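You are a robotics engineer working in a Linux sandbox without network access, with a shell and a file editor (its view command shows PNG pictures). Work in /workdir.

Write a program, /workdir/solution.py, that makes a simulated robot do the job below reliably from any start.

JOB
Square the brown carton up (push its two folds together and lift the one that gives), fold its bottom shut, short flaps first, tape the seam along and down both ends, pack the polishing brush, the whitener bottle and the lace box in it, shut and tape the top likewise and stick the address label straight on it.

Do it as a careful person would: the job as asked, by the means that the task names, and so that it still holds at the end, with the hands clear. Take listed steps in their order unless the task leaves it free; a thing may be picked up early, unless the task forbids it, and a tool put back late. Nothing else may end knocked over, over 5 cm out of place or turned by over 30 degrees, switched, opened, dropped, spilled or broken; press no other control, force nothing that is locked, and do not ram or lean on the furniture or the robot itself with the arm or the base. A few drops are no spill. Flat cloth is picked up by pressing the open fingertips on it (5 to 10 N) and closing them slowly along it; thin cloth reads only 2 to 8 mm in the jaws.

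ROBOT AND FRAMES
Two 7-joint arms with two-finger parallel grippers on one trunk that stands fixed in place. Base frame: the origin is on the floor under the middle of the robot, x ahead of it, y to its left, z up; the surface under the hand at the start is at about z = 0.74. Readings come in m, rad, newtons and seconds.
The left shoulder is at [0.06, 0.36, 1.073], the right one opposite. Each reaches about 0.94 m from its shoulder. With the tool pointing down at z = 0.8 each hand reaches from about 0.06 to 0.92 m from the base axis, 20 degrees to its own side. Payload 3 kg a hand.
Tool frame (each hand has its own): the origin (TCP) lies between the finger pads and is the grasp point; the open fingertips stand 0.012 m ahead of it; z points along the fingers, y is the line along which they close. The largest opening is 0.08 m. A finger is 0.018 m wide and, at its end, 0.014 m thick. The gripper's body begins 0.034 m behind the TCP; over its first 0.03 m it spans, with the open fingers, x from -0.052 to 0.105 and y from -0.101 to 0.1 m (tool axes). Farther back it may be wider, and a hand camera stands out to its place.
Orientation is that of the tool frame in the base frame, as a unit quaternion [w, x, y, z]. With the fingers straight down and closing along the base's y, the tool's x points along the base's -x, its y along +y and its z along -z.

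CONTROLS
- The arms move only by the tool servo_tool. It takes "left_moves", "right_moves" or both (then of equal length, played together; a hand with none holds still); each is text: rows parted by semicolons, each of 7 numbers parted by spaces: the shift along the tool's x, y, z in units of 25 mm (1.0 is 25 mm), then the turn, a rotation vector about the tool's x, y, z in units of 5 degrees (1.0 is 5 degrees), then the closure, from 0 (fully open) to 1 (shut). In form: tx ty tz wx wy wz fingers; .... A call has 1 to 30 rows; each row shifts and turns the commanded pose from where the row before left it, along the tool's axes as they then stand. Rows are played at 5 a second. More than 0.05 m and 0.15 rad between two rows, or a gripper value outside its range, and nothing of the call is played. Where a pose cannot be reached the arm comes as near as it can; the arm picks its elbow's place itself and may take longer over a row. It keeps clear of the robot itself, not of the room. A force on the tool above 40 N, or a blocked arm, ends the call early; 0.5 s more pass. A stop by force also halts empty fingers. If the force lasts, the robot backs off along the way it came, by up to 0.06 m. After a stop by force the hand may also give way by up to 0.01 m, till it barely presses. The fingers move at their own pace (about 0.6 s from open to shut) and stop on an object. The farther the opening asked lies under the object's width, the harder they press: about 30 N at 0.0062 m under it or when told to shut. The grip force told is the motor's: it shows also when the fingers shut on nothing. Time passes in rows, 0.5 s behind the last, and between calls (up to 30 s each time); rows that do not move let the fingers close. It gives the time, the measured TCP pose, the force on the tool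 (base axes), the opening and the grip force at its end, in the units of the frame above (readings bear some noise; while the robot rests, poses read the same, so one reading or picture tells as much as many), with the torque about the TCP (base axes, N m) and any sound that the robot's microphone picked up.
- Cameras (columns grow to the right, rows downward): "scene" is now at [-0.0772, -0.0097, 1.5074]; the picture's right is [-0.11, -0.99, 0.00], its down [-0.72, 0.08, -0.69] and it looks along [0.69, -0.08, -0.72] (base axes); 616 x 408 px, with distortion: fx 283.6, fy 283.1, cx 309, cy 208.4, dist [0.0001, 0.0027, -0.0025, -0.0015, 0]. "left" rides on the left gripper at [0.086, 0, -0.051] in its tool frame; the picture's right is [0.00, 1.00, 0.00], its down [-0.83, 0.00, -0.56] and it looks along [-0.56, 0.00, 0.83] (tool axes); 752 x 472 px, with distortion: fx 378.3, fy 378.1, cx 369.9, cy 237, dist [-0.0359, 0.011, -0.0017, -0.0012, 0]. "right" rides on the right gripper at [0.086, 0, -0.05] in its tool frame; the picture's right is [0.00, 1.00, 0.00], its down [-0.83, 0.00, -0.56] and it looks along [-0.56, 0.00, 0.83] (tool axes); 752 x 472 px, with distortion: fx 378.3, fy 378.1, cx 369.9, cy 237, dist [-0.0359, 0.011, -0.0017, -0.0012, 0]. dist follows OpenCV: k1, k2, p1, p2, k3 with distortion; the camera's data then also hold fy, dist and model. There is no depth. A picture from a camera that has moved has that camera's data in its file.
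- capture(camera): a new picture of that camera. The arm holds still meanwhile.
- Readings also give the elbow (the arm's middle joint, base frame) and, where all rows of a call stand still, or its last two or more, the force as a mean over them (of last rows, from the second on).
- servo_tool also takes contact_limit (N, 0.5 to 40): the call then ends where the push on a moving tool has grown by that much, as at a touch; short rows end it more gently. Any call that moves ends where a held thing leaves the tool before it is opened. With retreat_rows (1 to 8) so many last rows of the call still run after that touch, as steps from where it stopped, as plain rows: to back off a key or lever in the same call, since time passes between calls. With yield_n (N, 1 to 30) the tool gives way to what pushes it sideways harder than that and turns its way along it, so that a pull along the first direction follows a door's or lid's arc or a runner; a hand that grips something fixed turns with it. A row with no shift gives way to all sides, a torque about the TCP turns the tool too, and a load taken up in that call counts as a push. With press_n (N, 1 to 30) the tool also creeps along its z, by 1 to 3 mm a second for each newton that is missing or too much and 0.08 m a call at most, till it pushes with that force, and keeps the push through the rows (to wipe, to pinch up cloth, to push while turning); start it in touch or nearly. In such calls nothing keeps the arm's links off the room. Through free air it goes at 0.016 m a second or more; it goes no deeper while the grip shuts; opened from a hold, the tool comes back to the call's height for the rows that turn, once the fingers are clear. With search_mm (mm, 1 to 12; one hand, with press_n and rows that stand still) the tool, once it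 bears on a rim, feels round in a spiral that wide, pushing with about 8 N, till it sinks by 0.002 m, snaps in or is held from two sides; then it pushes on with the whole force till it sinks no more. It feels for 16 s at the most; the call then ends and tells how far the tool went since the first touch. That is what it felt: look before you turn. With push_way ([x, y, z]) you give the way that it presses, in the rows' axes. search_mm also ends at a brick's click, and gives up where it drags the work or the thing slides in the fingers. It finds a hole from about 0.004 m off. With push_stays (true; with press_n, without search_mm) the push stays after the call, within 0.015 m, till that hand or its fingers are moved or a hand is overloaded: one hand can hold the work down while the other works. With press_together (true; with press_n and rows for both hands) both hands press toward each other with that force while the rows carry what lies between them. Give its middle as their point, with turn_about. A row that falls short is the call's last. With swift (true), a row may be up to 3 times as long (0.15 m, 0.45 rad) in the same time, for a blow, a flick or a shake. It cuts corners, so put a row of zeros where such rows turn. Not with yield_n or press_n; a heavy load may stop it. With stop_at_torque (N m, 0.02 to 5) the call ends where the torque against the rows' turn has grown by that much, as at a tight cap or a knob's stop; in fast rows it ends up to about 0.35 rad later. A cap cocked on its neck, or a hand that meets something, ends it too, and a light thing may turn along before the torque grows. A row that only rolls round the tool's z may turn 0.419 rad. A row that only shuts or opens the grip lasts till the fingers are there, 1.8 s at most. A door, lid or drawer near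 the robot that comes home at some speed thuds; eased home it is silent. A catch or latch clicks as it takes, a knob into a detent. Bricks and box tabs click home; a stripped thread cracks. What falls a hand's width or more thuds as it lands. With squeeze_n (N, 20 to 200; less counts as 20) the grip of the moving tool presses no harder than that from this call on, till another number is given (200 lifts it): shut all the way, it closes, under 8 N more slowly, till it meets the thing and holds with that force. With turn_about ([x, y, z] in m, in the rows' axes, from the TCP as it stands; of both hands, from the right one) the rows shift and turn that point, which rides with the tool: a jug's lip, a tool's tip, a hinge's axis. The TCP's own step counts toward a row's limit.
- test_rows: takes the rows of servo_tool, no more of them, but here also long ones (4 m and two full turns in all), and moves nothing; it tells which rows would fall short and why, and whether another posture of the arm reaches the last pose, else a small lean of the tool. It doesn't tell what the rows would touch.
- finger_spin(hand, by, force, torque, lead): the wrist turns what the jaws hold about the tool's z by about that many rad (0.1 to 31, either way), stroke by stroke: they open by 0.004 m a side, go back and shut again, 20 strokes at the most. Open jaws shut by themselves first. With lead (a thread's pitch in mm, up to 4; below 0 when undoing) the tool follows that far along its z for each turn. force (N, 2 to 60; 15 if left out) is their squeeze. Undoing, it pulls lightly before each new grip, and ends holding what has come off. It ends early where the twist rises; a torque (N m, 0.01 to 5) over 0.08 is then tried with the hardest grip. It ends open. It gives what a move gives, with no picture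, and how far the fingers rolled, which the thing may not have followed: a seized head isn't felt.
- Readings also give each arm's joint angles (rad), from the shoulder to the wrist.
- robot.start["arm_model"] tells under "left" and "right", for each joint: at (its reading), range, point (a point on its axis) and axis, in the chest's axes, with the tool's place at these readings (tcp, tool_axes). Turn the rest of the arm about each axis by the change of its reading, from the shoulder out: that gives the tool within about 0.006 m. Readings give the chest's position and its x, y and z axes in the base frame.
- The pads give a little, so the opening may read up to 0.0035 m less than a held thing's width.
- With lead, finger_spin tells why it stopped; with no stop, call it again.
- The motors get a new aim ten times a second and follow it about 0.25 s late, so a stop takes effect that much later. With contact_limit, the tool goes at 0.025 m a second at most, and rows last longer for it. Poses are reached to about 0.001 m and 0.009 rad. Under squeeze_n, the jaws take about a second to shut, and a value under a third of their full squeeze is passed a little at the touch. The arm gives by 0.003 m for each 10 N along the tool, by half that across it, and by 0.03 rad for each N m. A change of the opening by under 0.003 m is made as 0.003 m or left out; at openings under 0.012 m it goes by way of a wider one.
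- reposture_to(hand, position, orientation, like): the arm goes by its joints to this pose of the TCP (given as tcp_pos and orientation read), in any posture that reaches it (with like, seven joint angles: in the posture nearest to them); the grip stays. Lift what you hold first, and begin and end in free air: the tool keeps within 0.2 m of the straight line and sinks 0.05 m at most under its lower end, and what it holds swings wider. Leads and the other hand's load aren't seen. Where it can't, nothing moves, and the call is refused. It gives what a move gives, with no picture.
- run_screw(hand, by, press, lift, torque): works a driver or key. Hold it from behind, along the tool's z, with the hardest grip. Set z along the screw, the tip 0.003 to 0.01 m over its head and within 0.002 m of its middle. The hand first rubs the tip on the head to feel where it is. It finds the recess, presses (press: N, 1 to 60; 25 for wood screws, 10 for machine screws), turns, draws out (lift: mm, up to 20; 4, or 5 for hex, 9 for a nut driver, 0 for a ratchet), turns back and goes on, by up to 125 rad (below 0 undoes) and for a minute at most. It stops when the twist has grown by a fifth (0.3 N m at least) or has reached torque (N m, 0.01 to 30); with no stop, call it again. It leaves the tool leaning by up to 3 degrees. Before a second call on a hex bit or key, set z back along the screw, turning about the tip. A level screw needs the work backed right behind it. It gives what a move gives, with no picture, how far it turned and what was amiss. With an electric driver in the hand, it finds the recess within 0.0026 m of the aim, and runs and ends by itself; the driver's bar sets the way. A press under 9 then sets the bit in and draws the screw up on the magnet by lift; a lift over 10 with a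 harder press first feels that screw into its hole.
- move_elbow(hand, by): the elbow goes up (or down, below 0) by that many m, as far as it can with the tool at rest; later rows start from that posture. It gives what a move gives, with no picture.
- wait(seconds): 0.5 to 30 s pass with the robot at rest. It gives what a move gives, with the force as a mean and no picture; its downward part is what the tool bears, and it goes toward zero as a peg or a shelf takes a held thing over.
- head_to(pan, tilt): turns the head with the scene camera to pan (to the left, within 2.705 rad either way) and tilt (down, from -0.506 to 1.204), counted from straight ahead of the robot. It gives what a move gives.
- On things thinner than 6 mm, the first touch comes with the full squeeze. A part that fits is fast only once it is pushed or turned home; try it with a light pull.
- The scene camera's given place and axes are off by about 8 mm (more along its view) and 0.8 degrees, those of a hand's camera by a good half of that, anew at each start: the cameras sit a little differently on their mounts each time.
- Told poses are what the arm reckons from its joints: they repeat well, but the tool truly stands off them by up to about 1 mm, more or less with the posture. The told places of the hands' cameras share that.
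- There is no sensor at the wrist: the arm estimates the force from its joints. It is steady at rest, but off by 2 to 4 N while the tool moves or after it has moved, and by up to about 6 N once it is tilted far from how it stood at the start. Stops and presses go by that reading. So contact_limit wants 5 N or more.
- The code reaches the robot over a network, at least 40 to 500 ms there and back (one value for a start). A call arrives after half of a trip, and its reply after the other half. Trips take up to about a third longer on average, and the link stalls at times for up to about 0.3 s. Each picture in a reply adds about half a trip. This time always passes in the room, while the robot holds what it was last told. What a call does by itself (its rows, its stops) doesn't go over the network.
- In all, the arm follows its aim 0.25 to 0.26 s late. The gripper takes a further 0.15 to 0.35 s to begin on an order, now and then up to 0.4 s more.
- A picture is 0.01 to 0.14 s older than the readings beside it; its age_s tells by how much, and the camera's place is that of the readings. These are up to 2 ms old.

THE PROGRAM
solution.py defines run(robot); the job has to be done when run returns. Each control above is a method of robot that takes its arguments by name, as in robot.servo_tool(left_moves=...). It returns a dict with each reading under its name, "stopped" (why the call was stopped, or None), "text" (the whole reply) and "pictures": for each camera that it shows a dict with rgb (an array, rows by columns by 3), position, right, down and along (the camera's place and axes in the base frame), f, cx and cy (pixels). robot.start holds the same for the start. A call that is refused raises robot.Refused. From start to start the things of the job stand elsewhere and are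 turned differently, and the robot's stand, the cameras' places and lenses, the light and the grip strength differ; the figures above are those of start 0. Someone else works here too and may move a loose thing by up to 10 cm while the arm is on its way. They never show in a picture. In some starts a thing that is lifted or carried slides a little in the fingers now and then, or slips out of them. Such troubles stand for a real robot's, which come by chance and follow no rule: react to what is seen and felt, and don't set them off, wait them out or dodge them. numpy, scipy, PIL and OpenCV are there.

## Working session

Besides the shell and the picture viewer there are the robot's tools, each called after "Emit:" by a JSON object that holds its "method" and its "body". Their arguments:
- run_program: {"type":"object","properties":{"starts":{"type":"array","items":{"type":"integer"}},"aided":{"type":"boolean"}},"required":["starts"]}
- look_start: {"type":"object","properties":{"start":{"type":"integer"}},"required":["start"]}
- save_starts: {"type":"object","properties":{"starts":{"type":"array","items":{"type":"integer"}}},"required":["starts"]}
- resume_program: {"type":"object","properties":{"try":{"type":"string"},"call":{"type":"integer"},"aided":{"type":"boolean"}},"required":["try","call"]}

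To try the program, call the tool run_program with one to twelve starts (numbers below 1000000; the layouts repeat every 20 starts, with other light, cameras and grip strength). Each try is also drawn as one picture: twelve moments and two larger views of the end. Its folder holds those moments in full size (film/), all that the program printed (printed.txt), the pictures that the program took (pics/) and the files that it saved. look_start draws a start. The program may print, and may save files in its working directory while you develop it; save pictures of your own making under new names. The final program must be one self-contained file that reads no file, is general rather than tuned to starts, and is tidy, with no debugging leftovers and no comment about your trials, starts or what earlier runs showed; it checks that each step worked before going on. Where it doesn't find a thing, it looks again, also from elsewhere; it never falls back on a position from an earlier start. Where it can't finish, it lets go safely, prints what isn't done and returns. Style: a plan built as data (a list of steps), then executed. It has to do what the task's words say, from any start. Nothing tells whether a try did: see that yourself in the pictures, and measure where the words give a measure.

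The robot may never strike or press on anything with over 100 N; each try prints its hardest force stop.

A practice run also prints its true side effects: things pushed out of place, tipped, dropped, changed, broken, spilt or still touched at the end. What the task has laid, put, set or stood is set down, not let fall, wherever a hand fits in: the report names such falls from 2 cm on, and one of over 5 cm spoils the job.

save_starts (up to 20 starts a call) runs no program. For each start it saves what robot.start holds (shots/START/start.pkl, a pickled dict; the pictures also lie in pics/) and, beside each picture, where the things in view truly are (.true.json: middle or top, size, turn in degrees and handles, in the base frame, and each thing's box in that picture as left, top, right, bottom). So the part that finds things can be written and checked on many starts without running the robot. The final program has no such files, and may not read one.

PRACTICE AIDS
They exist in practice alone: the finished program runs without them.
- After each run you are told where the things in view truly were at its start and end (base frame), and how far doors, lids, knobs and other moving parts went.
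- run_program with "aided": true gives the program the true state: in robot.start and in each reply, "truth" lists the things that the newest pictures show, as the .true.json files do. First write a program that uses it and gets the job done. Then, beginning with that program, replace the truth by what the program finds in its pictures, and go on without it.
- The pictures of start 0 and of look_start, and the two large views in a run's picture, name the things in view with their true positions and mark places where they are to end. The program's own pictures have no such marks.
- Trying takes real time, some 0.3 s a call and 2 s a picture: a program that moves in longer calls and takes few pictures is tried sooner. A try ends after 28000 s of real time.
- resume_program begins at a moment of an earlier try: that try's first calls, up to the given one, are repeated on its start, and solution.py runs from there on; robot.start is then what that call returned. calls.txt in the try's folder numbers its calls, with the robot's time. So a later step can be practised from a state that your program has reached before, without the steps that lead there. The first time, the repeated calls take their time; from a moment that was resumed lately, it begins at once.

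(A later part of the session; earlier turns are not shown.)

```bash
cd /workdir && cat parts/50_ways* && cat parts/80_plan*
```

```text
# ---------------------------------------------------------------- ways to set the carton up

def shut_tips(point, normal, R):
    """The pose in which the shut fingertips touch a surface at a point."""
    own = np.abs(normal @ R)
    return placed(point + normal * (0.009 * own[0] + 0.014 * own[1]), R, TIP * Z, 0.0)


def with_hover(poses, height, gap=None):
    """The poses, begun and ended from above."""
    return [shifted(poses[0], height * Z, gap), *poses, shifted(poses[-1], height * Z, gap)]


def glide(first, last, steps):
    """Cartons evenly spaced from after the first up to the last."""
    return [first.with_numbers(first.numbers() + (last.numbers() - first.numbers()) * k / steps)
            for k in range(1, steps + 1)]


def dragging_ways(path, hand=None):
    """Fingertips press on the flat carton and draw it along: each hand's near its own end, or one hand's in the middle."""
    end = {"left": -1, "right": 1, None: 0}[hand]
    ways = []
    for yaw, inward, nearer in itertools.product(range(0, 360, 45), (0, 0.05), (0, 0.07)):
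        poses = [placed(c.middle + (0.14 * end - inward * (end or 1)) * c.along - nearer * c.across
                        + (TABLE + 0.008 + 0.002 * end) * Z, tool_axes(-Z, heading(c.yaw + yaw)), TIP * Z, 0.0 if end else OPEN)
                 for c in path]
        ways.append(Way(with_hover(poses, 0.08), cost=2 * math.hypot(inward, nearer)))
    return ways


def opening_ways(carton, hand):
    """The fingertips' edges push the two folds together; the right one follows its fold up and back."""
    outward, lean = (-carton.along, 6) if hand == "left" else (carton.along, 8)
    R = tool_axes(leaning(outward, lean), -carton.along)
    poses = []
    for k, shear in enumerate((2, 2, 5, 8, 14, 21, 30, 40, 50, 60, 70, 80, 89, 75, 60, 45, 35, 25, 25)):
        squeeze = np.interp(k, (0, 1, 3, 6, 17, 18), (-0.012, 0.007, 0.0055, 0.001, 0.001, -0.011))
        fold = np.interp(shear, (2, 90), (0, 0.02)) - (LENGTH + WIDTH) / 2
        if hand == "left":
            stop = max(CARD * sin(shear), (CARD - 0.0612 * cos(shear)) / sin(shear) + 0.0368)
            along, up = fold - stop + squeeze, np.interp(k, (6, 9), (0.003, 0.006))
        else:
            along, up = fold + LENGTH + WIDTH * cos(shear) - squeeze, 0.003 + WIDTH * sin(shear)
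        edge = vec(-0.009 if hand == "left" else 0.009, 0, TIP)
        poses.append(placed(carton.middle + along * carton.along + (TABLE + up) * Z, R, edge, 0.0))
    return [Way(with_hover(poses, 0.11))]


def standing_ways(carton, goal):
    """One finger hooks under the upper layer's near flap; the hand tips the tube up, pinches it, lifts it and sets it down."""
    span = HEIGHT + 2 * FLAP
    pivot = carton.middle + carton.across * span / 2 + TABLE * Z
    lip = -carton.across * span + (CARD + WIDTH * sin(carton.shear)) * Z
    drag = goal.at(0, WIDTH * sin(goal.shear) / 2, FLAP) - (pivot + turn(-carton.along, 90) @ lip)
    ways = []
    for camera, pitch, skew, along in itertools.product((1, -1), (40, 50), (-15, 0, 30), (0, 0.05)):
        def hold(angle, gap, by=0.0 * Z):
            R = tool_axes(leaning(-carton.across, 90 - max(angle, pitch)), -camera * carton.along) @ turn(Y, skew)
            point = pivot + turn(-carton.along, angle) @ lip + along * carton.along + by
            return placed(point, R, vec(0, -camera * gap / 2, -0.016 + 0.0002 * abs(skew)), gap)

        poses = [hold(0, 0.05, by) for by in (0.1 * Z - 0.05 * carton.across, -0.01 * Z - 0.035 * carton.across, -0.01 * Z)]
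        poses += [hold(angle, 0.05) for angle in (0, 10, 20, 28, 35)]
        poses += [hold(35, gap) for gap in (0.04, 0.03, 0.02, 0.01, 0)]
        poses += [hold(35 + 55 * k, 0, k * (drag + 0.025 * Z)) for k in np.linspace(0, 1, 7)[1:]]
        poses += [hold(90, 0, drag)]
        poses += [poses[-1]._replace(gap=0.04), shifted(poses[-1], 0.08 * Z, 0.04)]
        ways.append(Way(poses, cost=0.01 * (pitch - 40) + 0.003 * abs(skew) + 2 * along))
    return ways


def pinching_ways(path, hand):
    """The hand pinches a short flap of the standing carton and goes along with it through a path."""
    lifts = [0] + [0.003] * (len(path) - 2) + [0]
    off_corner = np.interp(path[0].shear, (20, 50), (0.045, 0))
    ways = []
    for end, camera, (lean, height) in itertools.product((1, -1), (1, -1), ((0, 0.06), (16, 0.071))):
        poses = []
        for carton, lift in zip(path, lifts):
            run = heading(carton.yaw + carton.shear)
            point = carton.at(end * LENGTH / 2, 0, height + lift) + end * (cross(run, Z) * CARD / 2 - run * off_corner)
            poses.append(Pose(point, tool_axes(leaning(-camera * run, lean), camera * run), 0.0))
        poses = [poses[0]._replace(gap=0.04), *poses, poses[-1]._replace(gap=0.04)]
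        ways.append(Way(with_hover(poses, 0.07), end if hand == "left" else -end, 0.015 * lean))
    return ways


def caging_ways(path, hand):
    """The open fingers straddle a corner of a carton whose flaps are folded, and go along with it through a path."""
    ways = []
    for (end, side), (lean, camera) in itertools.product(itertools.product((1, -1), repeat=2), ((0, 1), (20, 1), (0, -1))):
        poses = []
        for carton, off in ((path[0], 0.016), *((carton, -0.002) for carton in path), (path[-1], 0.016)):
            out = unit(end * carton.along + side * carton.across)
            point = carton.at(end * (LENGTH / 2 + CARD), side * (WIDTH / 2 + CARD), -0.02) + (off - 0.035) * out
            poses.append(placed(point, tool_axes(leaning(out, lean), camera * out), vec(-0.009 * camera, 0, TIP), 0.07))
        poses[-1] = poses[-1]._replace(gap=OPEN)
        if camera > 0 or path[0].shut:
            ways.append(Way(with_hover(poses, 0.08), (end + 2 * side) * (1 if hand == "left" else -1)))
    return ways


# ---------------------------------------------------------------- ways to pick things up

Grip = namedtuple("Grip", "point axes width")
ROLLER, ROLLER_RADIUS = vec(0.142, -0.0495, TABLE + 0.03), 0.012
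GRIPS = {
    BOX: [Grip(vec(0.006 * camera, 0, TABLE + 0.021), tool_axes(-Z, camera * X), 0.048) for camera in (1, -1)],
    BRUSH: [Grip(vec(-0.014 * camera, 0, TABLE + 0.029), tool_axes(-Z, camera * X), 0.042) for camera in (1, -1)],
    BOTTLE: [Grip((TABLE + 0.068) * Z, tool_axes(leaning(heading(a), 20), heading(a)), 0.028) for a in range(0, 360, 30)],
    FALLEN: [Grip(FALLEN_CAP + x * X, tool_axes(leaning(X, lean), camera * X), width)
             for x, lean, camera, width in ((0.002, 42, -1, 0.028), (0.002, 18, 1, 0.028), (-0.034, 0, 1, 0.04), (-0.034, 0, -1, 0.04))],
    GUN: [Grip(vec(x, -0.017, ROLLER[2]), tool_axes(leaning(-X, tilt), camera * X), 0.022)
          for x, tilt, camera in ((-0.034, 25, 1), (-0.032, 14, -1))],
}
SLIDES = {BOX: (0, 180, 30, 150, 210, 330, 60, 120, 240, 300, 90, 270), BRUSH: (0, 180, 20, 160, 200, 340), BOTTLE: ()}
BULKS = {
    BOX: [(x, 0, 0.015, 0.03) for x in (-0.02, 0.02)],
    BRUSH: [(x, 0, 0.019, 0.03) for x in (-0.04, 0, 0.04)],
    BOTTLE: [(0, 0, 0.025, 0.03)],
    FALLEN: [(-0.012, 0, 0.021, 0.03)],
    GUN: [*((0.036 + 0.028 * cos(a), 0.01 + 0.028 * sin(a), 0.03, 0.031) for a in range(0, 360, 60)),
          *((*ROLLER[:2], z, 0.013) for z in (0.015, 0.045)), (0.105, -0.028, 0.03, 0.026),
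          *((x, -0.017, 0.03, 0.018) for x in (-0.08, -0.11, -0.138))],
}


def load_of(name, grip):
    """Balls that cover a thing, in the axes of the tool that holds it."""
    balls = np.array(BULKS[name])
    return (balls[:, :3] + TABLE * Z - grip.point) @ grip.axes, balls[:, 3]


def stood_up(grip):
    """A grip on the fallen bottle, as a grip on the standing one."""
    tip = turn(Y, -90)
    return Grip(tip @ (grip.point - FALLEN_CAP) + (TABLE + 0.0635) * Z, tip @ grip.axes, grip.width)


def fetching_ways(pose, grips):
    """The hand comes down on a thing that stands at a pose."""
    holds = [Pose(posed(grip.point, pose), turn(Z, pose[2]) @ grip.axes, min(grip.width + 0.036, 0.072)) for grip in grips]
    return [Way([shifted(hold, 0.11 * Z), hold], note=grip) for hold, grip in zip(holds, grips)]


def gazing_ways(target, slant):
    """The hand's camera looks down on a point of the table."""
    return [Way([placed(vec(*target[:2], TABLE) - 0.42 * leaning(heading(a), slant),
                        tool_axes(leaning(heading(a), slant - 28), heading(a)), CAMERA, OPEN)]) for a in FULL_TURN]


def sliding_ways(top, by):
    """The shut fingers press on a thing's top and slide it along."""
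    return [Way(with_hover([placed(point, tool_axes(-Z, heading(yaw)), TIP * Z, 0.0) for point in (top, top + by)], 0.08))
            for yaw in FULL_TURN]


def tipping_ways(pose):
    """The fingers take the top of the tape roll, lean the gun over towards its plate and slide off."""
    pivot, ways = vec(0.03, 0.03, TABLE), []
    for camera, angle in itertools.product((1, -1), (45, 33)):
        leans = [turn(X, -angle * k) for k in (0, 0, 0.5, 1, 1)]
        poses = [Pose(posed(pivot + R @ vec(0, -0.03, 0.096), pose), turn(Z, pose[2]) @ R @ tool_axes(-Z, camera * X), gap)
                 for R, gap in zip(leans, (OPEN, 0, 0, 0, OPEN))]
        ways.append(Way(with_hover(poses + [shifted(poses[-1], -0.035 * poses[-1].R[:, 2])], 0.08), cost=0.02 * (45 - angle)))
    return ways


def towing_ways(pose, by):
    """The fingers take the end of the gun's handle and draw it over the table."""
    ways = []
    for tilt, camera in ((0, 1), (0, -1), (25, 1), (48, 1)):
        poses = [Pose(posed(vec(-0.135, -0.017, ROLLER[2]), pose + k * by),
                      turn(Z, pose[2] + k * by[2]) @ tool_axes(leaning(-X, tilt), camera * X), gap)
                 for k, gap in ((0, 0.06), (0, 0), (0.5, 0), (1, 0), (1, 0.06))]
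        ways.append(Way(with_hover(poses, 0.09)))
    return ways


# ---------------------------------------------------------------- ways to shut and tape it

HANDOVER, RESUME = 6, 9
TOP_GIVE, WALL_PUSH = 0.006, 6.5


def short_flap_ways(carton, hand):
    """The open hand's inner finger folds a short flap in and down, then creases it against its wall."""
    line = [(-0.025, 0.125), (-0.025, 0.065), (-0.01, 0.065), (0.015, 0.055), (0.03, 0.04), (0.04, 0.02), (0.042, 0),
            (0.042, -0.038), (0.026, -0.038), (0.042, -0.038), (0.042, 0.02), (0.03, 0.125)]
    ways = []
    for end in (1, -1):
        out = end * carton.along
        for side in (1, -1):
            R = tool_axes(-Z, side * carton.across * cos(20) + out * sin(20))
            inner = vec(0, -0.047 * np.sign(R[:, 1] @ out), TIP)
            poses = [placed(carton.at(end * (LENGTH / 2 - d), 0, z - 0.003), R, inner, OPEN) for d, z in line]
            ways.append(Way(poses, end if hand == "left" else -end))
    return ways


def long_flap_ways(carton, hand):
    """The shut fingers push a long flap over from outside, press it and lift off."""
    line = [(0, 0.125, 0.03), (0, 0.066, 0.03), (0, 0.066, 0.004), (15, 0.066, 0), (35, 0.06, 0), (60, 0.052, 0),
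            (78, 0.045, 0), (92, 0.042, 0), (50, 0.052, 0.004), (25, 0.08, 0.02), (0, 0.125, 0.03)]
    ways = []
    for side in (1, -1):
        out = side * carton.across
        holds = [(tool_axes(leaning(out, lean), turn(Z, yaw) @ out), 0.004 * abs(lean - 20) + 0.003 * abs(yaw))
                 for lean in (0, 15, 30, 45) for yaw in (-30, 0, 30)]
        for end in (1, -1):
            for skew in (0, 30, 60):
                towards = end * carton.along * cos(skew) + out * sin(skew)
                holds.append((tool_axes(leaning(towards, 24), towards), 0.15))
        for R, cost in holds:
            poses = []
            for angle, radius, off in line:
                normal = out * cos(angle) + Z * sin(angle)
                point = carton.at(0, side * WIDTH / 2, 0) + radius * (Z * cos(angle) - out * sin(angle))
                poses.append(shut_tips(point + normal * (CARD + off), normal, R))
            ways.append(Way(poses, side if hand == "left" else -side, cost))
    return ways


def tape_ways(carton, grip):
    """The gun's roller runs up one end wall, along the seam and down the other end wall, clearing the corners."""
    end, r = LENGTH / 2 + CARD, ROLLER_RADIUS
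    wall, top = end + r - 0.012, r - TOP_GIVE
    ways = []
    for way in (1, -1):
        travel = way * carton.along
        for first, last, cost in ((-10, 66, 0), (3, 62, 0.1)):
            line = [(-end - 0.05, 0.04, first), (-end - 0.03, -0.058, first), (-wall, -0.058, first),
                    (-wall, r + 0.012, first), (-end + 0.008, top, first / 2), (-end + 0.004, top, first / 2),
                    (-0.06, top, 8), (-0.02, top, 16), (0.02, top, 24), (0.06, top - 0.001, 33),
                    (end - 0.003, top - 0.001, 48), (end + 0.028, r, 50), (end + 0.028, -0.014, last),
                    (wall, -0.014, last), (wall, 0, last), (wall, -0.056, last),
                    (end + 0.035, -0.055, last), (end + 0.07, 0.06, 35)]
            poses = []
            for along, up, lean in line:
                x, y = leaning(travel, lean), leaning(travel, 90 + lean)
                axes = np.column_stack([x, y, cross(x, y)])
                roller = carton.at(way * along, 0, CARD + up)
                poses.append(Pose(roller + axes @ (grip.point - ROLLER), axes @ grip.axes, 0.0))
            ways.append(Way(poses, way, cost, grip))
    return ways


def holding_ways(carton, way):
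    """At the seam's far end each fingertip takes a long flap down, closing in as the flap does."""
    ways = []
    for yaw, lean, camera in itertools.product((0, 12, -12, 24, -24), (0, 25, 45), (1, -1)):
        towards = way * heading(carton.yaw + yaw)
        R = tool_axes(leaning(towards, lean), camera * towards)
        ways.append(Way([placed(carton.at(way * (0.1 - 0.04 * abs(sin(yaw))), 0, up), R,
                                vec(camera * 0.009 * bool(lean), 0, TIP), gap)
                         for up, gap in ((0.09, OPEN), (0.052, OPEN), (0.025, 0.063), (CARD, 0.058))], cost=0.005 * abs(yaw)))
    return ways


def steadying_ways(carton, way):
    """The shut fingers press on the top, behind the gun or beside its track."""
    ways = []
    for along, across in ((-0.05, 0), (-0.1, 0), (-0.1, 0.06), (-0.1, -0.06), (-0.04, 0.06), (0.03, -0.072)):
        for azimuth, (lean, camera) in itertools.product(range(0, 360, 45), ((20, 0), (20, 90), (45, 180))):
            R = tool_axes(leaning(heading(azimuth), lean), heading(azimuth + camera))
            pose = shut_tips(carton.at(way * along, way * across, CARD), Z, R)
            ways.append(Way([shifted(pose, up * Z) for up in (0.05, 0.015, 0)], cost=abs(along) + 5 * abs(across)))
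    return ways


def inspecting_ways(carton, way):
    """The hand's camera looks at one end of the seam and the wall below it."""
    ways = []
    for yaw, slant, camera in itertools.product((0, 25, -25), (48, 36, 24), (1, -1)):
        out = way * heading(carton.yaw + yaw)
        eye = carton.at(way * 0.09, 0, 0) - 0.28 * leaning(out, slant)
        pose = placed(eye, tool_axes(leaning(out, slant - 30 * camera), camera * out), CAMERA, OPEN)
        ways.append(Way([pose], cost=0.004 * abs(yaw) + 0.015 * (48 - slant)))
    return ways


def turning_line(carton, out):
    """Points on the axis that the carton is rolled about, beside one wall, with the roll that goes with each."""
    half = np.abs(carton.frame()[1].T @ out) @ (LENGTH / 2, WIDTH / 2, 0) + CARD
    before, after, clamp = RIM[BOTTOM_UP] - 0.072, TABLE + 0.075, -0.005
    line = [(0.035, before + 0.12, 0), (0.016, before, 0), (clamp, before, 0), (clamp, before + 0.03, 0)]
    line += [(clamp, 0.99, roll) for roll in range(0, 181, 30)]
    line += [(clamp, after + 0.02, 180), (clamp, after - 0.001, 180), (0.016, after, 180), (0.04, after + 0.1, 180)]
    return [(carton.middle + (half + off) * out + z * Z, roll) for off, z, roll in line]


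def rolling_ways(carton, out):
    """The spread fingertips lie nearly flat on a wall, where alone they have a hold, and roll the carton over."""
    ways = []
    for sense, level in itertools.product((1, -1), (30, 90, 150)):
        poses = []
        for point, roll in turning_line(carton, out):
            lean = np.interp(roll, (level - 30, level + 30), (11, -11))
            R = turn(out, sense * roll) @ tool_axes(leaning(out, 90 - lean), -Z)
            poses.append(placed(point + 0.009 * abs(sin(lean)) * out, R, TIP * Z, 0.05))
        ways.append(Way(poses))
    return ways


def backing_ways(carton, out):
    """The edge of the shut fingertips is the pivot on the opposite wall."""
    ways = []
    for (lean, camera), swivel in itertools.product(((42, -1), (26, -1), (26, 1)), (0, 35, -35, 65, -65)):
        R = turn(out, swivel) @ tool_axes(leaning(out, 90 - lean), camera * Z)
        ways.append(Way([placed(point - 0.006 * Z, R, vec(0.009 * camera, 0, TIP), 0.0)
                         for point, _ in turning_line(carton, out)], cost=0.002 * abs(swivel)))
    return ways


# ---------------------------------------------------------------- ways to pack it

ENTRY = [(0, 0.012, 0.259, 10, 0), (0, 0.012, 0.142, 10, 0), (0, 0.028, 0.138, 10, 0), (0.006, 0.027, 0.104, 5, 5)]
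STOWAGE = {
    BOX: (-1, -1, [*ENTRY, (0.028, 0.0265, 0.064, 0, 18), (0.028, 0.0265, 0.047, 0, 18), (0.02, 0.0265, 0.04, 0, 11),
                   (0.02, 0.0265, 0.0315, 0, 11)]),
    BRUSH: (1, 1, [*ENTRY, (0.033, 0.0265, 0.064, 0, 18), (0.033, 0.0265, 0.049, 0, 18), (0.021, 0.0265, 0.043, 0, 11),
                   (0.021, 0.0265, 0.036, 0, 11)]),
    BOTTLE: (-1, 1, [(0, 0.052, 0.294, -20, 0), (0, 0.052, 0.159, -20, 0), (0, 0.041, 0.149, -20, 0),
                     (0.022, 0.042, 0.124, -20, 7), (0.023, 0.045, 0.088, -20, 7), (0.018, 0.045, 0.083, -20, 0),
                     (0.018, 0.045, 0.073, -20, 0)]),
}


def stowing_ways(carton, name):
    """The hand barely fits the carton, so first one side of it and then the other passes the flaps' edges.

    The things end close together in the middle, where the short flaps do not sweep.
    """
    end, side, line = STOWAGE[name]
    poses = []
    for along, across, height, pitch, roll in line:
        R = turn(-end * carton.across, roll) @ tool_axes(leaning(side * carton.across, pitch), -side * carton.across)
        poses.append(Pose(carton.at(end * along, side * across, TABLE + height - RIM[UPRIGHT]), R, 0.0))
    return [Way(poses + [shifted(poses[-1], up * Z, GRIPS[name][0].width + 0.016) for up in (0.04, 0.19)])]


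# ---------------------------------------------------------------- ways to label it

LABEL_LENGTH, LABEL_TAB, LABEL_ACROSS = 0.114, 0.03, -0.041
LABEL_LOAD = (np.array([(x, 0, z) for x in (-0.02, 0.02) for z in (0.04, 0.09)]), np.full(4, 0.025))


def by_the_tab(root, ahead, pitch, camera, gap):
    """The pose in which the fingers have the label's tab between them, with the tab's root at a point."""
    return placed(root, tool_axes(leaning(-ahead, 90 - pitch), camera * cross(Z, ahead)), (TIP + 0.016) * Z, gap)


def peeling_ways(pose, camera):
    """The fingers take the tab that overhangs the feeder and draw it up and forward."""
    ahead = heading(pose[2])
    root = posed(vec(LABEL_TAB - LABEL_LENGTH / 2, 0, TABLE + 0.075), pose)
    line = [(-0.04, 0.08, 0.04), (-0.035, -0.006, 0.04), (0, -0.006, 0.04), (0.004, 0.004, 0.02), (0.004, 0.004, 0),
            (0.036, 0.073, 0), (0.036, 0.16, 0)]
    return [Way([by_the_tab(root + far * ahead + up * Z, ahead, 42, camera, gap) for far, up, gap in line])]


def laying_ways(carton, camera):
    """The hanging label's far end goes down first and the rest bends after it; then the fingers slide off the tab."""
    ways = []
    for way in (1, -1):
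        ahead, end = way * carton.along, carton.at(way * LABEL_LENGTH / 2, LABEL_ACROSS, CARD + 0.002)
        line = [(40, 49, 0.06), (40, 49, 0.002), (43, 40, 0), (47, 30, 0), (52, 20, 0), *3 * [(58, 11, 0)]]
        poses = [by_the_tab(end + up * Z - (LABEL_LENGTH - LABEL_TAB) * leaning(-ahead, 90 - slope), ahead, pitch, camera, 0.0)
                 for pitch, slope, up in line]
        poses += [shifted(poses[-1], up * Z - back * poses[-1].R[:, 2], 0.012)
                  for up, back in ((0, 0), (0.002, 0.025), (0.06, 0.04), (0.06, 0.04))]
        ways.append(Way(poses, way))
    return ways


def pinning_ways(carton):
    """The other hand's shut fingers hold the label's far end down meanwhile, as its glue clings to the fingers too."""
    line = 6 * [(0.125, 0.06)] + [(0.036, 0.018)] + 4 * [(0.036, -0.004)] + [(0.05, 0.07)]
    ways = []
    for way, yaw, (lean, camera) in itertools.product((1, -1), range(-90, 91, 45), ((15, 0), (35, 0), (45, 180), (35, 90), (35, -90))):
        out = way * heading(carton.yaw + yaw)
        R = tool_axes(leaning(out, lean), turn(Z, camera) @ out)
        ways.append(Way([shut_tips(carton.at(way * along, LABEL_ACROSS, CARD + up), Z, R) for along, up in line], way))
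    return ways


def dabbing_ways(carton, pose):
    """The shut fingers press the label down along its middle and at its corners. A stroke would drag the carton."""
    spots = [(x, 0) for x in (0, -0.023, -0.046, 0.023, 0.046)] + [(x, y) for x in (0.046, -0.046) for y in (0.022, -0.022)]
    ways = []
    for yaw, lean in itertools.product(range(0, 360, 90), (0, 25)):
        R = tool_axes(leaning(heading(pose[2] + yaw), lean), heading(pose[2] + yaw))
        poses = [shut_tips(posed(vec(x, y, RIM[carton.stance] + CARD), pose), Z, R) for x, y in spots]
        ways.append(Way(with_hover(poses, 0.07), cost=0.01 * lean))
    return ways


# ---------------------------------------------------------------- the plan

ROOMY, WORKABLE, TRIES = 0.8, 0.2, 10

PLAN = [
    ("find the things", [survey]),
    ("square the carton up", [slide_clear, open_carton, stand_up, true_up]),
    ("fold the bottom shut", [partial(need, GUN), partial(make_room, shutting_merit, ROOMY), fold_short_flaps, fold_long_flaps]),
    ("tape the bottom", [partial(need, GUN), partial(make_room, shutting_merit, WORKABLE), tape_seam]),
    ("turn the carton over", [partial(make_room, turning_merit, ROOMY), turn_over]),
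    ("pack the lace box", [partial(need, BOX), partial(make_room, packing_merit, ROOMY), partial(pack, BOX)]),
    ("pack the polishing brush", [partial(need, BRUSH), partial(make_room, packing_merit, WORKABLE), partial(pack, BRUSH)]),
    ("pack the whitener bottle", [partial(need, BOTTLE), partial(make_room, packing_merit, WORKABLE), partial(pack, BOTTLE)]),
    ("fold the top shut", [partial(make_room, shutting_merit, WORKABLE), fold_short_flaps, fold_long_flaps]),
    ("tape the top", [partial(need, GUN), partial(make_room, shutting_merit, WORKABLE), tape_seam]),
    ("lay the label on", [partial(need, LABEL), partial(make_room, labelling_merit, 2 * WORKABLE), peel_label, lay_label]),
    ("press the label down", [press_label]),
    ("put the tape gun back", [partial(need, GUN), return_gun]),
]


def let_go(bench):
    """After a mishap: draws the hands back, sets down what they hold and looks at everything anew."""
    hands = bench.hands
    stopped_at = {hand: hands.pose(hand).p for hand in HANDS}
    hands.back_out(bench.held)
    hands.wait(1)
    bench.rated = {}
    for hand, (name, _, pose) in list(bench.held.items()):
        if hands.gap(hand) < (0.0001 if name == LABEL else 0.01):
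            print(f"The {name} has slipped out of the {hand} hand.")
            del bench.held[hand]
            bench.lost[name], hands.load[hand] = stopped_at[hand], NO_LOAD
            if name == GUN:
                bench.homes.setdefault(name, pose)
        elif name != LABEL:
            put_back(bench, hand)
    if bench.carton:
        bench.locate()
        for name in list(bench.lost):
            find_again(bench, name)
    for name, set_right in 3 * [(FALLEN, stand_bottle_up), (ON_EDGE, lay_gun_flat), (GUN, tow_gun)]:
        if name in bench.things:
            set_right(bench)


def carry_out(bench, text, acts):
    """Does one step of the plan, letting go and beginning it again after a mishap. Tells whether it is done."""
    bench.planner.shunned = {h: [] for h in HANDS}
    for attempt in range(TRIES + 1):
        try:
            if attempt:
                let_go(bench)
            if attempt < TRIES:
                for act in acts:
                    bench.hands.trail = []
                    act(bench)
                return True
        except (Trouble, bench.robot.Refused) as trouble:
            print(f"Trouble while trying to {text}: {trouble}")
    return False


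def run(robot):
    bench = Bench(robot)
    for done, (text, acts) in enumerate(PLAN):
        if not carry_out(bench, text, acts):
            print("Not done: " + "; ".join(text for text, _ in PLAN[done:]))
            return
    print("The carton is packed, taped and labelled.")
```

```bash
cd /workdir && cat parts/40_hands* && cat parts/71_handle*
```

```text
# ---------------------------------------------------------------- moving

class Hands:
    """Drives both arms and keeps track of what they were told."""

    def __init__(self, robot):
        self.robot = robot
        self.planner = Planner(robot.start)
        self.now = robot.start
        self.aim = {h: self.pose(h) for h in HANDS}
        self.load = {h: NO_LOAD for h in HANDS}
        self.trail = []

    def pose(self, hand):
        w, x, y, z = self.now[hand + "_orientation"]
        return Pose(np.array(self.now[hand + "_tcp_pos"]), Rotation.from_quat([x, y, z, w]).as_matrix(),
                    self.now[hand + "_finger_gap"])

    def posture(self, hand):
        return np.array(self.now[hand + "_joint angles"])

    def force(self, hand):
        return np.array(self.now[hand + "_contact_force"])

    def torque(self, hand):
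        return np.array(self.now[hand + "_torque"])

    def squeeze(self, hand):
        return self.now[hand + "_grasp_force"]

    def gap(self, hand):
        return self.now[hand + "_finger_gap"]

    def heard(self, sound):
        return any(line.startswith("heard") and sound in line for line in self.now["text"].split("\n"))

    def wait(self, seconds):
        self.now = self.robot.wait(seconds=seconds)

    def follow(self, tracks, step=0.04, swing=0.13, hold=0, **options):
        """Takes the hands through their poses together. Tells whether a touch ended it early."""
        rows = {h: [self.aim[h]] for h in tracks}
        for goals in zip(*tracks.values()):
            legs = {h: (rows[h][-1], goal, Rotation.from_matrix(rows[h][-1].R.T @ goal.R).as_rotvec())
                    for h, goal in zip(tracks, goals)}
            count = max(math.ceil(max(np.linalg.norm(b.p - a.p) / step, np.linalg.norm(w) / swing, 0.5) - 1e-6)
                        for a, b, w in legs.values())
            for h, (a, b, w) in legs.items():
                rows[h] += [Pose(a.p + (b.p - a.p) * k, a.R @ Rotation.from_rotvec(w * k).as_matrix(), b.gap)
                            for k in np.arange(1, count + 1) / count]
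        for h in rows:
            rows[h] += [rows[h][-1]] * hold
        for first in range(0, len(next(iter(rows.values()))) - 1, 30):
            part = {h: rows[h][first:first + 31] for h in rows}
            self.now = self.robot.servo_tool(**{h + "_moves": self.text(part[h]) for h in part}, **options)
            short = "out of reach" in self.now["text"]
            passed = [{**self.aim, **dict(zip(part, poses))} for poses in zip(*part.values())]
            if short or self.now["stopped"]:
                del passed[2 + np.argmin([sum(math.dist(aims[h].p, self.pose(h).p) for h in part) for aims in passed[1:]]):]
                passed[-1].update({h: self.pose(h)._replace(gap=passed[-1][h].gap) for h in part})
            self.trail += passed[:-1]
            self.aim = passed[-1]
            if "contact_limit" in options and "changed by" in (self.now["stopped"] or ""):
                return True
            if short or self.now["stopped"]:
                self.fail({h: self.posture(h) for h in part},
                          self.now["stopped"] or next(line for line in self.now["text"].split("\n") if "out of reach" in line))
        return False

    def fail(self, postures, why):
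        """Gives a move up, and has the planner prefer other postures from now on."""
        for hand, posture in postures.items():
            self.planner.shunned[hand].append(posture)
        raise Trouble(why)

    @staticmethod
    def text(poses):
        rows = []
        for a, b in zip(poses, poses[1:]):
            spin = Rotation.from_matrix(a.R.T @ b.R).as_rotvec(degrees=True) / 5
            closure = min(1.0, max(0.0, 1 - b.gap / OPEN))
            rows.append(" ".join(f"{v:.5f}" for v in (*(a.R.T @ (b.p - a.p) / 0.025), *spin, closure)))
        return ";".join(rows)

    def play(self, tracks, first, last=None, **options):
        return self.follow({h: poses[first:last] for h, poses in tracks.items()}, **options)

    def move(self, hand, *poses, **options):
        return self.follow({hand: poses}, **options)

    def shift(self, hand, by, gap=None, **options):
        return self.move(hand, shifted(self.aim[hand], by, gap), **options)

    def grip(self, gaps, hold=3, **options):
        self.follow({h: [self.aim[h]._replace(gap=gap)] for h, gap in gaps.items()}, hold=hold, **options)

    def back_out(self, holding):
        """Goes back to free air along the way that the hands came, less its loops; those that hold something stay shut."""
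        trail, way = self.trail, [self.aim]
        while trail:
            k = next((k for k, aims in enumerate(trail) if all(alike(aims[h], way[-1][h]) for h in HANDS)), len(trail) - 1)
            if any(trail[k][h].gap > way[-1][h].gap + 0.015 for h in HANDS):
                way += 4 * [{h: way[-1][h]._replace(gap=trail[k][h].gap) for h in HANDS}]
            trail, way = trail[:k], way + [trail[k]]
        try:
            self.follow({h: [aims[h]._replace(gap=0.0) if h in holding else aims[h] for aims in way] for h in HANDS})
        except Trouble:
            self.grip({h: 0.0 if h in holding else min(self.gap(h) + 0.02, OPEN) for h in HANDS})
            self.follow({h: [shifted(self.aim[h], 0.07 * Z)] for h in HANDS}, step=0.01)
        finally:
            self.trail = []

    def alight(self, poses):
        """Comes down on something hard, so slowly at last that it does not knock."""
        self.follow({h: [shifted(pose, 0.02 * Z)] for h, pose in poses.items()}, step=0.02)
        self.follow({h: [shifted(pose, 0.007 * Z)] for h, pose in poses.items()}, step=0.005)
        self.follow({h: [pose] for h, pose in poses.items()}, step=0.0012, hold=1)

    def feel_down(self, hand, pose, above, below):
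        """Lowers the hand until it bears on something near a pose. Gives the height of the first touch over that pose."""
        self.move(hand, shifted(pose, above * Z), step=0.01, hold=1)
        free = self.force(hand)[2]
        while self.force(hand)[2] < free + 6:
            if self.aim[hand].p[2] < pose.p[2] - below:
                raise Trouble(f"the {hand} hand felt nothing")
            self.shift(hand, -0.003 * Z, step=0.001, hold=1)
        return self.aim[hand].p[2] + (self.force(hand)[2] - free) / STIFFNESS - pose.p[2]

    def balls(self, hand, q):
        """Balls that cover an arm, its hand and its load in postures q (n x 7)."""
        arm = self.planner.arms[hand]
        _, _, p, R = arm.forward(q)
        own = hand_balls(p, R, np.full(len(q), max(self.gap(hand), self.aim[hand].gap)), self.load[hand])
        links = arm.balls(q)
        return own, (np.concatenate([links[0], own[0]], 1), np.concatenate([links[1], own[1]]))

    def all_balls(self):
        sets = [self.planner.arms["left"].bases]
        for h in HANDS:
            centres, radii = self.balls(h, self.posture(h)[None])[1]
            sets.append((centres[0], radii))
        return [np.concatenate(column) for column in zip(*sets)]

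    def rooms(self, hand, q, other, blocks):
        """For postures (n x 7), the clearance from the robot itself, from the other arm and from each block."""
        own, whole = self.balls(hand, q)
        return np.column_stack([self.planner.arms[hand].room(q, own, []),
                                between(*whole, *self.balls(OTHER[hand], other[None])[1]) - 0.01,
                                *(clearance(*whole, [block]) for block in (TRUNK, *blocks))])

    def route(self, hand, begin, end, other, blocks):
        """Postures to pass through so that the arm gets from begin to end clear of everything, or None."""
        if np.abs(end - begin).max() < 0.02:
            return [end]
        ends = np.array([begin, end])
        tight = self.rooms(hand, ends, other, blocks)
        if tight[1].min() < -0.0105:
            return None

        def free(a, b, samples=22):
            line = (a[..., None, :] + (b - a)[..., None, :] * np.linspace(0, 1, samples)[:, None]).reshape(-1, 7)
            away = np.linalg.norm((line[:, None] - ends)[..., :6], axis=2)
            needed = np.minimum((tight - 0.004 + 0.015 * away[..., None]).min(1), 0.03)
            return (self.rooms(hand, line, other, blocks) > needed).reshape(-1, samples * tight.shape[1]).all(1)

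        path = [begin, end] if free(begin, end)[0] else self.planner.connect(hand, begin, end, free)
        stops = [0]
        while path and stops[-1] < len(path) - 1:
            beyond = free(path[stops[-1]], np.array(path[stops[-1] + 1:]))
            stops.append(stops[-1] + 1 + np.flatnonzero(beyond).max(initial=0))
        return path and [path[k] for k in stops[1:]]

    def swing(self, hand, end, pose=None, halvings=1):
        """Goes to a posture by the joints, in legs short enough to stay on the checked line. Tells whether it could."""
        begin = self.posture(hand)
        _, _, p, R = self.planner.arms[hand].forward(np.linspace(begin, end, 9))
        far = np.abs((end - begin) * vec(1, 1, 1, 1, 0.7, 0.7, 0.4)).max()
        if far < 0.01 and not pose:
            return True
        if far < 1 and p[:, 2].min() > p[::8, 2].min() - 0.03 and np.linalg.norm(p[4] - p[::8].mean(0)) < 0.12:
            p, R, _ = pose or (p[-1], R[-1], None)
            x, y, z, w = Rotation.from_matrix(R).as_quat()
            try:
                self.now = self.robot.reposture_to(hand=hand, position=p.tolist(), orientation=[w, x, y, z], like=end.tolist())
            except self.robot.Refused:
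                halvings -= 1
            else:
                self.aim[hand] = (self.pose(hand) if self.now["stopped"] else Pose(p, R, 0))._replace(gap=self.aim[hand].gap)
                if self.now["stopped"]:
                    self.fail({hand: end}, self.now["stopped"])
                return np.abs(self.posture(hand) - end).max() < 0.25
        return halvings >= 0 and self.swing(hand, (begin + end) / 2, None, halvings) and self.swing(hand, end, pose, halvings)

    def parkings(self, hand):
        """Postures high up on the arm's own side: the usual one, one farther out and one drawn in."""
        arm = self.planner.arms[hand]
        p = np.array([(0.4, 0.52, 1.22), (0.38, 0.66, 1.26), (0.3, 0.48, 1.35)]) * (1, -arm.inward, 1)
        return arm.solve(np.tile(vec(0, -0.2, 0, 2.0, 0, 1.2, 0), (3, 1)), p, tool_axes(-Z, -X), 12)[0]

    def parked_balls(self, hand):
        centres, radii = self.balls(hand, self.parkings(hand)[:1])[1]
        return centres, radii + 0.015

    def moves_to(self, choices, blocks, busy):
        """Postures that take the arms, one at a time, to where their choices begin. One without parks, unless it is busy."""
        stations = [np.array([self.posture(h)] if h == busy else
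                             [self.posture(h), *self.parkings(h), *(choices[h].postures[:1] if h in choices else ())])
                    for h in HANDS]
        goal = tuple(len(own) - 1 if h in choices or h == busy else 1 for h, own in zip(HANDS, stations))

        def effort(a, b):
            return sum(1 + np.linalg.norm(own[i] - own[j]) for own, i, j in zip(stations, a, b) if i != j)

        queue, moves = [(0, 0, (0, 0), (0, 0), 0)], {}
        while queue and goal not in moves:
            _, spent, before, state, k = heapq.heappop(queue)
            if state in moves:
                continue
            route = self.route(HANDS[k], stations[k][before[k]], stations[k][state[k]], stations[1 - k][state[1 - k]],
                               [FLOOR, *blocks]) if moves else []
            if route is not None:
                moves[state] = moves.get(before, []) + [(HANDS[k], q) for q in route]
                for k, own in enumerate(stations):
                    for after in ((*state[:k], i, *state[k + 1:]) for i in range(1, len(own))):
                        far = spent + effort(state, after)
                        heapq.heappush(queue, (far + effort(after, goal), far, state, after, k))
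        return moves.get(goal)

    def rehearse(self, tracks):
        """Asks the robot whether it can follow the tracks, before they are begun."""
        if any(len(poses) > 1 for poses in tracks.values()):
            verdict = self.robot.test_rows(**{h + "_moves": self.text(poses) for h, poses in tracks.items()})["text"]
            if "every row is in reach" not in verdict:
                self.fail({h: self.posture(h) for h in tracks}, verdict)

    def take_up(self, choices, blocks, busy=None):
        def pose_at(hand, q):
            return choices[hand].way.poses[0] if hand in choices and (q == choices[hand].postures[0]).all() else None

        self.trail = []
        for _ in range(4):
            moves = self.moves_to(choices, blocks, busy)
            if moves and all(self.swing(hand, q, pose_at(hand, q)) for hand, q in moves):
                return self.rehearse({h: [self.aim[h], *choice.way.poses[1:31]] for h, choice in choices.items()})
        self.fail({h: choice.postures[0] for h, choice in choices.items()}, "the arms found no free way")

    def park(self, blocks, busy=None):
        self.take_up({}, blocks, busy)



def take(bench, hand, name, pickings, squeeze):
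    """Picks a thing up from the table, after a last look at it from above."""
    hands, pose = bench.hands, bench.things[name]
    merit, choice = beside(pickings, *hands.parked_balls(OTHER[hand]))
    bench.begin((merit, choice and {hand: choice}))
    seen = bench.sight(bench.view(hand), name, pose, seen=0.15)
    if seen:
        change = vec(*(seen.pose - pose)[:2], wrap(seen.pose[2] - pose[2], SYMMETRY[name]))
        if np.linalg.norm(change[:2]) > 0.008 or abs(change[2]) > 8:
            bench.things[name] = seen.pose
            raise Trouble(f"the {name} has been moved")
        pose = pose + change * (seen.seen > 0.85)
    elif name not in bench.found_again:
        bench.lost[name] = bench.things.pop(name)
        raise Trouble(f"the {name} is not under the hand")
    grip = choice.way.note
    hold = fetching_ways(pose, [grip])[0].poses[1]
    hands.move(hand, shifted(hold, 0.055 * Z), step=0.015)
    if hands.move(hand, hold, step=0.005, hold=1, contact_limit=10):
        raise Trouble(f"the {hand} hand met something above the {name}")
    hands.grip({hand: 0}, hold=6, squeeze_n=squeeze)
    if not (grip.width - 0.005 if bench.kind(name) is KINDS[name] else 0.025) < hands.gap(hand) < grip.width + 0.005:
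        raise Trouble(f"the {hand} hand missed the {name}")
    del bench.things[name]
    bench.held[hand], hands.load[hand] = (name, grip, pose), load_of(name, grip)
    hands.shift(hand, 0.11 * Z, step=0.015)


def is_free(bench, name, spot, margin=0.0):
    covered = np.concatenate([points_of(block) for block in blocks_of(name, spot)])
    return spot[0] > bench.edge + 0.04 and clearance(covered, margin, [bench.carton.block(), *bench.blocks(name)]) > 0


def setting_plan(bench, hand, name, grip, pose, wanted):
    """The choice and the spot for setting a thing down: the wanted one, where it was taken from, or near there."""
    for spot in (wanted, pose, *(pose + far * heading(way) for far in (0.03, 0.06) for way in range(0, 360, 60))):
        if spot is pose or is_free(bench, name, spot):
            ways = [way for yaw in (FULL_TURN if name == BOTTLE else (0,)) for way in fetching_ways(spot + yaw * Z, [grip])]
            rated = bench.choose({hand: ways}, [bench.carton.block()], each=THOROUGH, load=NO_LOAD)
            if rated[1]:
                return rated, spot
    return (0, None), None


def put_back(bench, hand, aside=None):
    """Sets what a hand holds down where it belongs, or aside from where it was taken."""
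    hands = bench.hands
    name, grip, pose = bench.held[hand]
    rated, spot = setting_plan(bench, hand, name, grip, pose, bench.homes.get(name, pose) if aside is None else pose + aside)
    hover, hold = bench.take_up(rated)[hand]
    hands.alight({hand: hold._replace(gap=0)})
    hands.grip({hand: hold.gap})
    del bench.held[hand]
    bench.things[name], hands.load[hand] = spot, NO_LOAD
    hands.move(hand, hover, step=0.025)


def lift_aside(bench, hand, name, pickings, by):
    take(bench, hand, name, pickings, GENTLE)
    put_back(bench, hand, by)


def slide_aside(bench, rated):
    hands = bench.hands
    (hand, poses), = bench.begin(rated).items()
    height = hands.feel_down(hand, poses[1], 0.022, 0.01) - 0.003
    hands.move(hand, *(shifted(pose, height * Z) for pose in poses[1:3]), step=0.003, hold=1)
    hands.move(hand, poses[3])
    bench.locate()


def way_aside(bench, name, carton, suits):
    """The move that shifts one of the goods by the shortest way that suits, or None. What no hand can lift is slid."""
    pose, bulk = bench.things[name], [carton.block()]
    block, = blocks_of(name, pose)
    others = bench.blocks(name) + bulk
    needed = min(0.008, clearance(points_of(block), 0.0, others) - 0.001)

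    def shifts(ways, stations):
        for far, way in itertools.product((0.03, 0.045, 0.06, 0.08, 0.11), ways):
            by = far * heading(pose[2] + way)
            swept = np.concatenate([points_of(block) + k * by for k in stations])
            if clearance(swept, 0.0, others) > needed and pose[0] + by[0] > bench.edge + 0.045 and suits(by):
                yield by

    for hand in HANDS:
        for by in shifts(FULL_TURN, (1,)) if bench.pickings(name, hand, carton) else ():
            grips = [choice.way.note for choice in bench.pickings(name, hand, carton, by)]
            pickings = [c for c in bench.pickings(name, hand, carton) if any(c.way.note is grip for grip in grips)]
            if pickings:
                return partial(lift_aside, bench, hand, name, pickings, by)
    for by in shifts(SLIDES[name], (0.3, 0.6, 1)):
        rated = bench.choose_either(sliding_ways(block.centre + block.half * Z, by), bulk=bulk, without=[name])
        if rated[0] > 0.3:
            return partial(slide_aside, bench, rated)
    return None


def give_way(bench):
    """Moves the nearest of the goods that can be moved away from the carton. Tells whether there was one."""
    def room(name, by=0 * X):
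        return bench.carton.room(blocks_of(name, bench.things[name] + by))

    for name in sorted(set(GOODS) & set(bench.things), key=room):
        move = room(name) < 0.12 and way_aside(bench, name, bench.carton, lambda by: room(name, by) > room(name) + 0.05)
        if move:
            move()
            return True
    return False


def lies_inside(bench, name):
    """Whether the carton's floor, seen from above, shows the bottle's cap or is covered enough for a thing to be in."""
    view = name in GOODS and bench.carton.stance == UPRIGHT and bench.look_down(bench.carton.middle, 0)
    if not view:
        return False
    floor = view.colour[shape_of(view, [view.project(bench.carton.ring(0, 0.015 - HEIGHT))])]
    light, red, blue = (floor - np.median(floor, 0)).T
    covered = np.mean((light < -0.85) | (np.abs(red) > 0.1) | (blue > 0.15))
    return {BOX: covered > 0.05, BRUSH: covered > 0.185, BOTTLE: teal(light, red, blue).mean() > 0.002}[name]


def find_again(bench, name):
    """A hand looks where the head sees something like a lost thing, in the carton, where it was lost, and all round."""
    stances = next((pair for pair in UPSET.items() if name in pair), [name])
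    looks = [(own, kinds[own]) for own in stances for kinds in (KINDS, ON_ITS_SIDE) if own in kinds]

    def best_in(view, seen):
        found = [(s.match + 0.12 * (own == FALLEN), own, kind, s.pose) for own, kind in looks
                 for s in [view and bench.sight(view, own, seen=seen, kind=kind)] if s and s.match > 0.82]
        return max(found, key=lambda one: one[0])[1:] if found else None

    hint = best_in(bench.view(), 0.3)
    if not hint and lies_inside(bench, name):
        print(f"The {name} has fallen into the carton.")
        del bench.lost[name]
        return
    targets = [bench.lost[name], *(bench.carton.middle + 0.2 * heading(way) for way in range(0, 360, 60))]
    for _ in range(12):
        if not hint and not targets:
            return
        target = hint[2] if hint else targets.pop(0)
        hint = best_in(bench.look_down(target, 18 * (name in ON_ITS_SIDE)), 0.7)
        if hint and math.dist(hint[2][:2], target[:2]) < 0.06:
            own, kind, pose = hint
            bench.found_again[own], bench.things[own] = kind, pose
            del bench.lost[name]
            return


def need(name, bench):
    if name in bench.lost or UPSET.get(name) in {**bench.lost, **bench.things}:
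        raise Trouble(f"the {name} is not to be found")


def shift_gun(bench, name, rated, by=0 * X):
    """Grips the fallen tape gun, moves it without lifting it, lets go and looks where it has come to lie."""
    hands, tracks = bench.hands, bench.begin(rated)
    bench.lost[GUN] = bench.things.pop(name) + by
    if hands.play(tracks, 1, 2, step=0.005, contact_limit=10):
        raise Trouble("a hand came down on the tape gun")
    hands.play(tracks, 2, 3, hold=5, squeeze_n=FIRM)
    hands.play(tracks, 3, 5, step=0.01, swing=0.08)
    hands.play(tracks, 5, 6, hold=4)
    hands.play(tracks, 6, step=0.008)
    find_again(bench, GUN)


def lay_gun_flat(bench):
    shift_gun(bench, ON_EDGE, bench.choose_either(tipping_ways(bench.things[ON_EDGE]), bulk=[bench.carton.block()],
                                                  without=[ON_EDGE], each=THOROUGH))


def tow_gun(bench):
    """Draws a fallen tape gun towards where it belongs if more grips will reach it there."""
    def handy(by):
        return len({id(choice.way.note) for choice in bench.pickings(GUN, "right", bench.carton, by)})

    pose = bench.things[GUN]
    for share, spin in itertools.product((1, 0.6, 0.3), (1, 0.4)) if GUN in bench.homes else ():
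        by = share * vec(*(bench.homes[GUN] - pose)[:2], spin * wrap(bench.homes[GUN][2] - pose[2]))
        if handy(by) > handy(0 * X) and all(is_free(bench, GUN, pose + k * by) for k in (0.25, 0.5, 0.75, 1)):
            rated = bench.choose_either(towing_ways(pose, by), bulk=[bench.carton.block()], without=[GUN], each=THOROUGH)
            if rated[1]:
                return shift_gun(bench, GUN, rated, by)


def stand_bottle_up(bench):
    """Takes the fallen bottle by its cap and sets it down with the hand tipped. Where need be, first lays it handier."""
    def pickings(hand, grip, by=0 * X):
        return [choice for choice in bench.pickings(FALLEN, hand, bench.carton, by) if choice.way.note is grip]

    pose = bench.things[FALLEN]
    by_cap, by_body = (list(itertools.product(HANDS, grips)) for grips in (GRIPS[FALLEN][:2], GRIPS[FALLEN][2:]))
    for hand, grip in by_cap:
        if pickings(hand, grip):
            take(bench, hand, FALLEN, pickings(hand, grip), GENTLE)
            bench.held[hand] = BOTTLE, stood_up(grip), pose
            return put_back(bench, hand)
    for far, way, yaw in itertools.product((0.02, 0.07, 0.13), range(0, 360, 60), range(0, 360, 45)):
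        by = far * heading(way) + yaw * Z
        if is_free(bench, FALLEN, pose + by, 0.01) and any(pickings(hand, grip, by) for hand, grip in by_cap):
            for hand, grip in by_body:
                if pickings(hand, grip) and pickings(hand, grip, by):
                    return lift_aside(bench, hand, FALLEN, pickings(hand, grip), by)
    raise Trouble("the fallen bottle is out of reach")
```

```bash
cd /workdir && grep -n -E "^##|FAILED|REFUSED" runs/090_start39/log.txt | cut -c1-150 | head -60; cat dev/ctx.py; cat dev/f55.py; cat dev/z.py
```

```text
1:## 0 survey
37:## 1 slide_clear
75:## 1 open_carton
102:## 1 stand_up
118:## 1 true_up
142:## 2 need
144:## 2 make_room
146:## 2 fold_short_flaps
165:## 2 fold_long_flaps
188:## 3 need
190:## 3 make_room
235:## 3 tape_seam
328:FAILED 3 tape_seam t=660 Trouble('the tape does not hold the seam') ['tape_seam:2348']
338:## 3 need
340:## 3 make_room
342:## 3 tape_seam
452:FAILED 3 tape_seam t=867 Trouble('the tape does not hold the seam') ['tape_seam:2348']
460:## 3 need
462:## 3 make_room
485:## 3 tape_seam
506:FAILED 3 tape_seam t=960 Trouble('the tape gun has been moved') ['tape_seam:2323', 'take:1747']
516:## 3 need
518:## 3 make_room
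520:## 3 tape_seam
628:FAILED 3 tape_seam t=1176 Trouble('the tape does not hold the seam') ['tape_seam:2348']
637:## 3 need
639:## 3 make_room
641:## 3 tape_seam
746:FAILED 3 tape_seam t=1386 Trouble('the tape does not hold the seam') ['tape_seam:2348']
756:## 3 need
758:## 3 make_room
760:## 3 tape_seam
781:FAILED 3 tape_seam t=1432 Trouble('the tape gun has been moved') ['tape_seam:2323', 'take:1747']
791:## 3 need
793:## 3 make_room
795:## 3 tape_seam
822:FAILED 3 tape_seam t=1490 Trouble('the right hand met something above the tape gun') ['tape_seam:2323', 'take:1756']
832:## 3 need
834:## 3 make_room
836:## 3 tape_seam
939:FAILED 3 tape_seam t=1705 Trouble('the tape does not hold the seam') ['tape_seam:2348']
947:## 3 need
949:## 3 make_room
951:## 3 tape_seam
1053:FAILED 3 tape_seam t=1912 Trouble('the tape does not hold the seam') ['tape_seam:2348']
1062:## 3 need
1064:## 3 make_room
1066:## 3 tape_seam
1090:FAILED 3 tape_seam t=1962 Trouble('the tape gun has been moved') ['tape_seam:2323', 'take:1747']
#!/usr/bin/env python3
# ctx.py RUN_startS [nth FAILED] [lines before] [after] [width]
import sys,re,glob
a=sys.argv; d=glob.glob('/workdir/runs/%s'%a[1].replace(':','_start'))[0]; L=open(d+'/log.txt').read().split('\n')
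n,before,after,w=[int(x) for x in a[2:]]+[0,6,0,210][len(a)-2:]
i=[k for k,l in enumerate(L) if l.startswith('FAILED')][n] if n<50 else next(k for k,l in enumerate(L) if re.match(r'\d+\.\d ',l) and float(l.split()[0])>=n)
for l in L[i-before:i+1+after]:
    l=re.sub(r"'(left|right)_moves': ",lambda m:m[1][0].upper(),l); l=re.sub(r'(\d\.\d{3})\d+',r'\1',l); l=l.replace('servo_tool ','').replace("reposture_to {'hand': ","rp ").replace(', ',' ').replace(' []','').replace("{'camera': ",'').replace('array','')
    print(re.sub(r'(?<![\d.])0\.','.',l)[:w])
exec(open('/workdir/dev/lib.py').read())
# near-wall presses: per pass, the push (by torque and force) and the gap at each step
for d in sorted(sum((glob.glob('/workdir/runs/%s'%r.replace(':','_start')) for r in sys.argv[1:]),[])):
    L=open(d+'/log.txt').read().split('\n')
    for i,l in enumerate(L):
        if ' GUN ' in l and 'FAILED' not in L[i-1]:
            seg=list(itertools.takewhile(lambda x:not x.startswith('#='),L[i:]))
            R=[x for x in seg if "servo_tool {'right_moves'" in x]
            try: k=next(j for j,x in enumerate(R) if int(re.search(r"moves': (\d+)",x)[1])>=15)
            except StopIteration: continue
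            def P(x):
                m=re.search(r"r p(\[.*?\]) F(\[.*?\]) g(\S+)/(\d+) T(\[.*?\])",x); return np.array(eval(m[1])),np.array(eval(m[2])),float(m[3]),int(m[4]),np.array(eval(m[5]))
            S=[P(x) for x in R[1:k+1]]
            if len(S)<3: continue
            u=unit((S[-2][0]-S[0][0])*(1,1,0)); n=cross(Z,u)
            print(d[-3:],l.split()[0],'F',S[0][3],'steps',len(S)-2,'push',' '.join('%.1f'%(-(s[1]-S[0][1])@u) for s in S[-5:]),'tq',' '.join('%.2f'%((s[4]-S[0][4])@n) for s in S[-5:]),'gap',' '.join('%.1f'%s[2] for s in S[-4:]),'z %.3f'%S[0][0][2],'rip'*('rip' in R[k]),'FAIL'*any('FAILED' in x for x in seg))
import sys,glob,os
from PIL import Image
# z.py RUN:START:TIME[h][:l,t,r,b] ... the picture nearest to a robot time (h: hand cameras only, s: scene only)
if os.path.exists('/workdir/my/m.png'): os.remove('/workdir/my/m.png')
ims=[]
for a in sys.argv[1:]:
    r,s,n,*box=a.split(':'); d=f'/workdir/runs/{r}_start{s}'; caps=[float(l.split()[0]) for l in open(d+'/log.txt') if l[0].isdigit() and ' capture ' in l[:18]]; T=dict(zip(sorted(int(os.path.basename(f).split('_')[0]) for f in glob.glob(d+'/pics/*.png'))[::-1],caps[::-1]))
    fs=[f for f in glob.glob(d+'/pics/*.png') if n[-1] not in 'hs' or ('scene' in f)==(n[-1]=='s')]; t=lambda f:T.get(int(os.path.basename(f).split('_')[0]),0)
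    f=min(fs,key=lambda f:abs(t(f)-float(n.rstrip('hs'))))
    im=Image.open(f).convert('RGB'); print(f.split('/')[-1],t(f),end='; ')
    if 'scene' not in f: im=im.rotate(180)
    if box: im=im.crop(tuple(map(int,box[0].split(','))))
    s=min(560/im.width,370/im.height); ims.append(im.resize((int(im.width*s),int(im.height*s)),Image.LANCZOS))
W=Image.new('RGB',(560*min(2,len(ims)),370*((len(ims)+1)//2)))
for k,im in enumerate(ims): W.paste(im,(560*(k%2),370*(k//2)))
W.save('/workdir/my/m.png')
```

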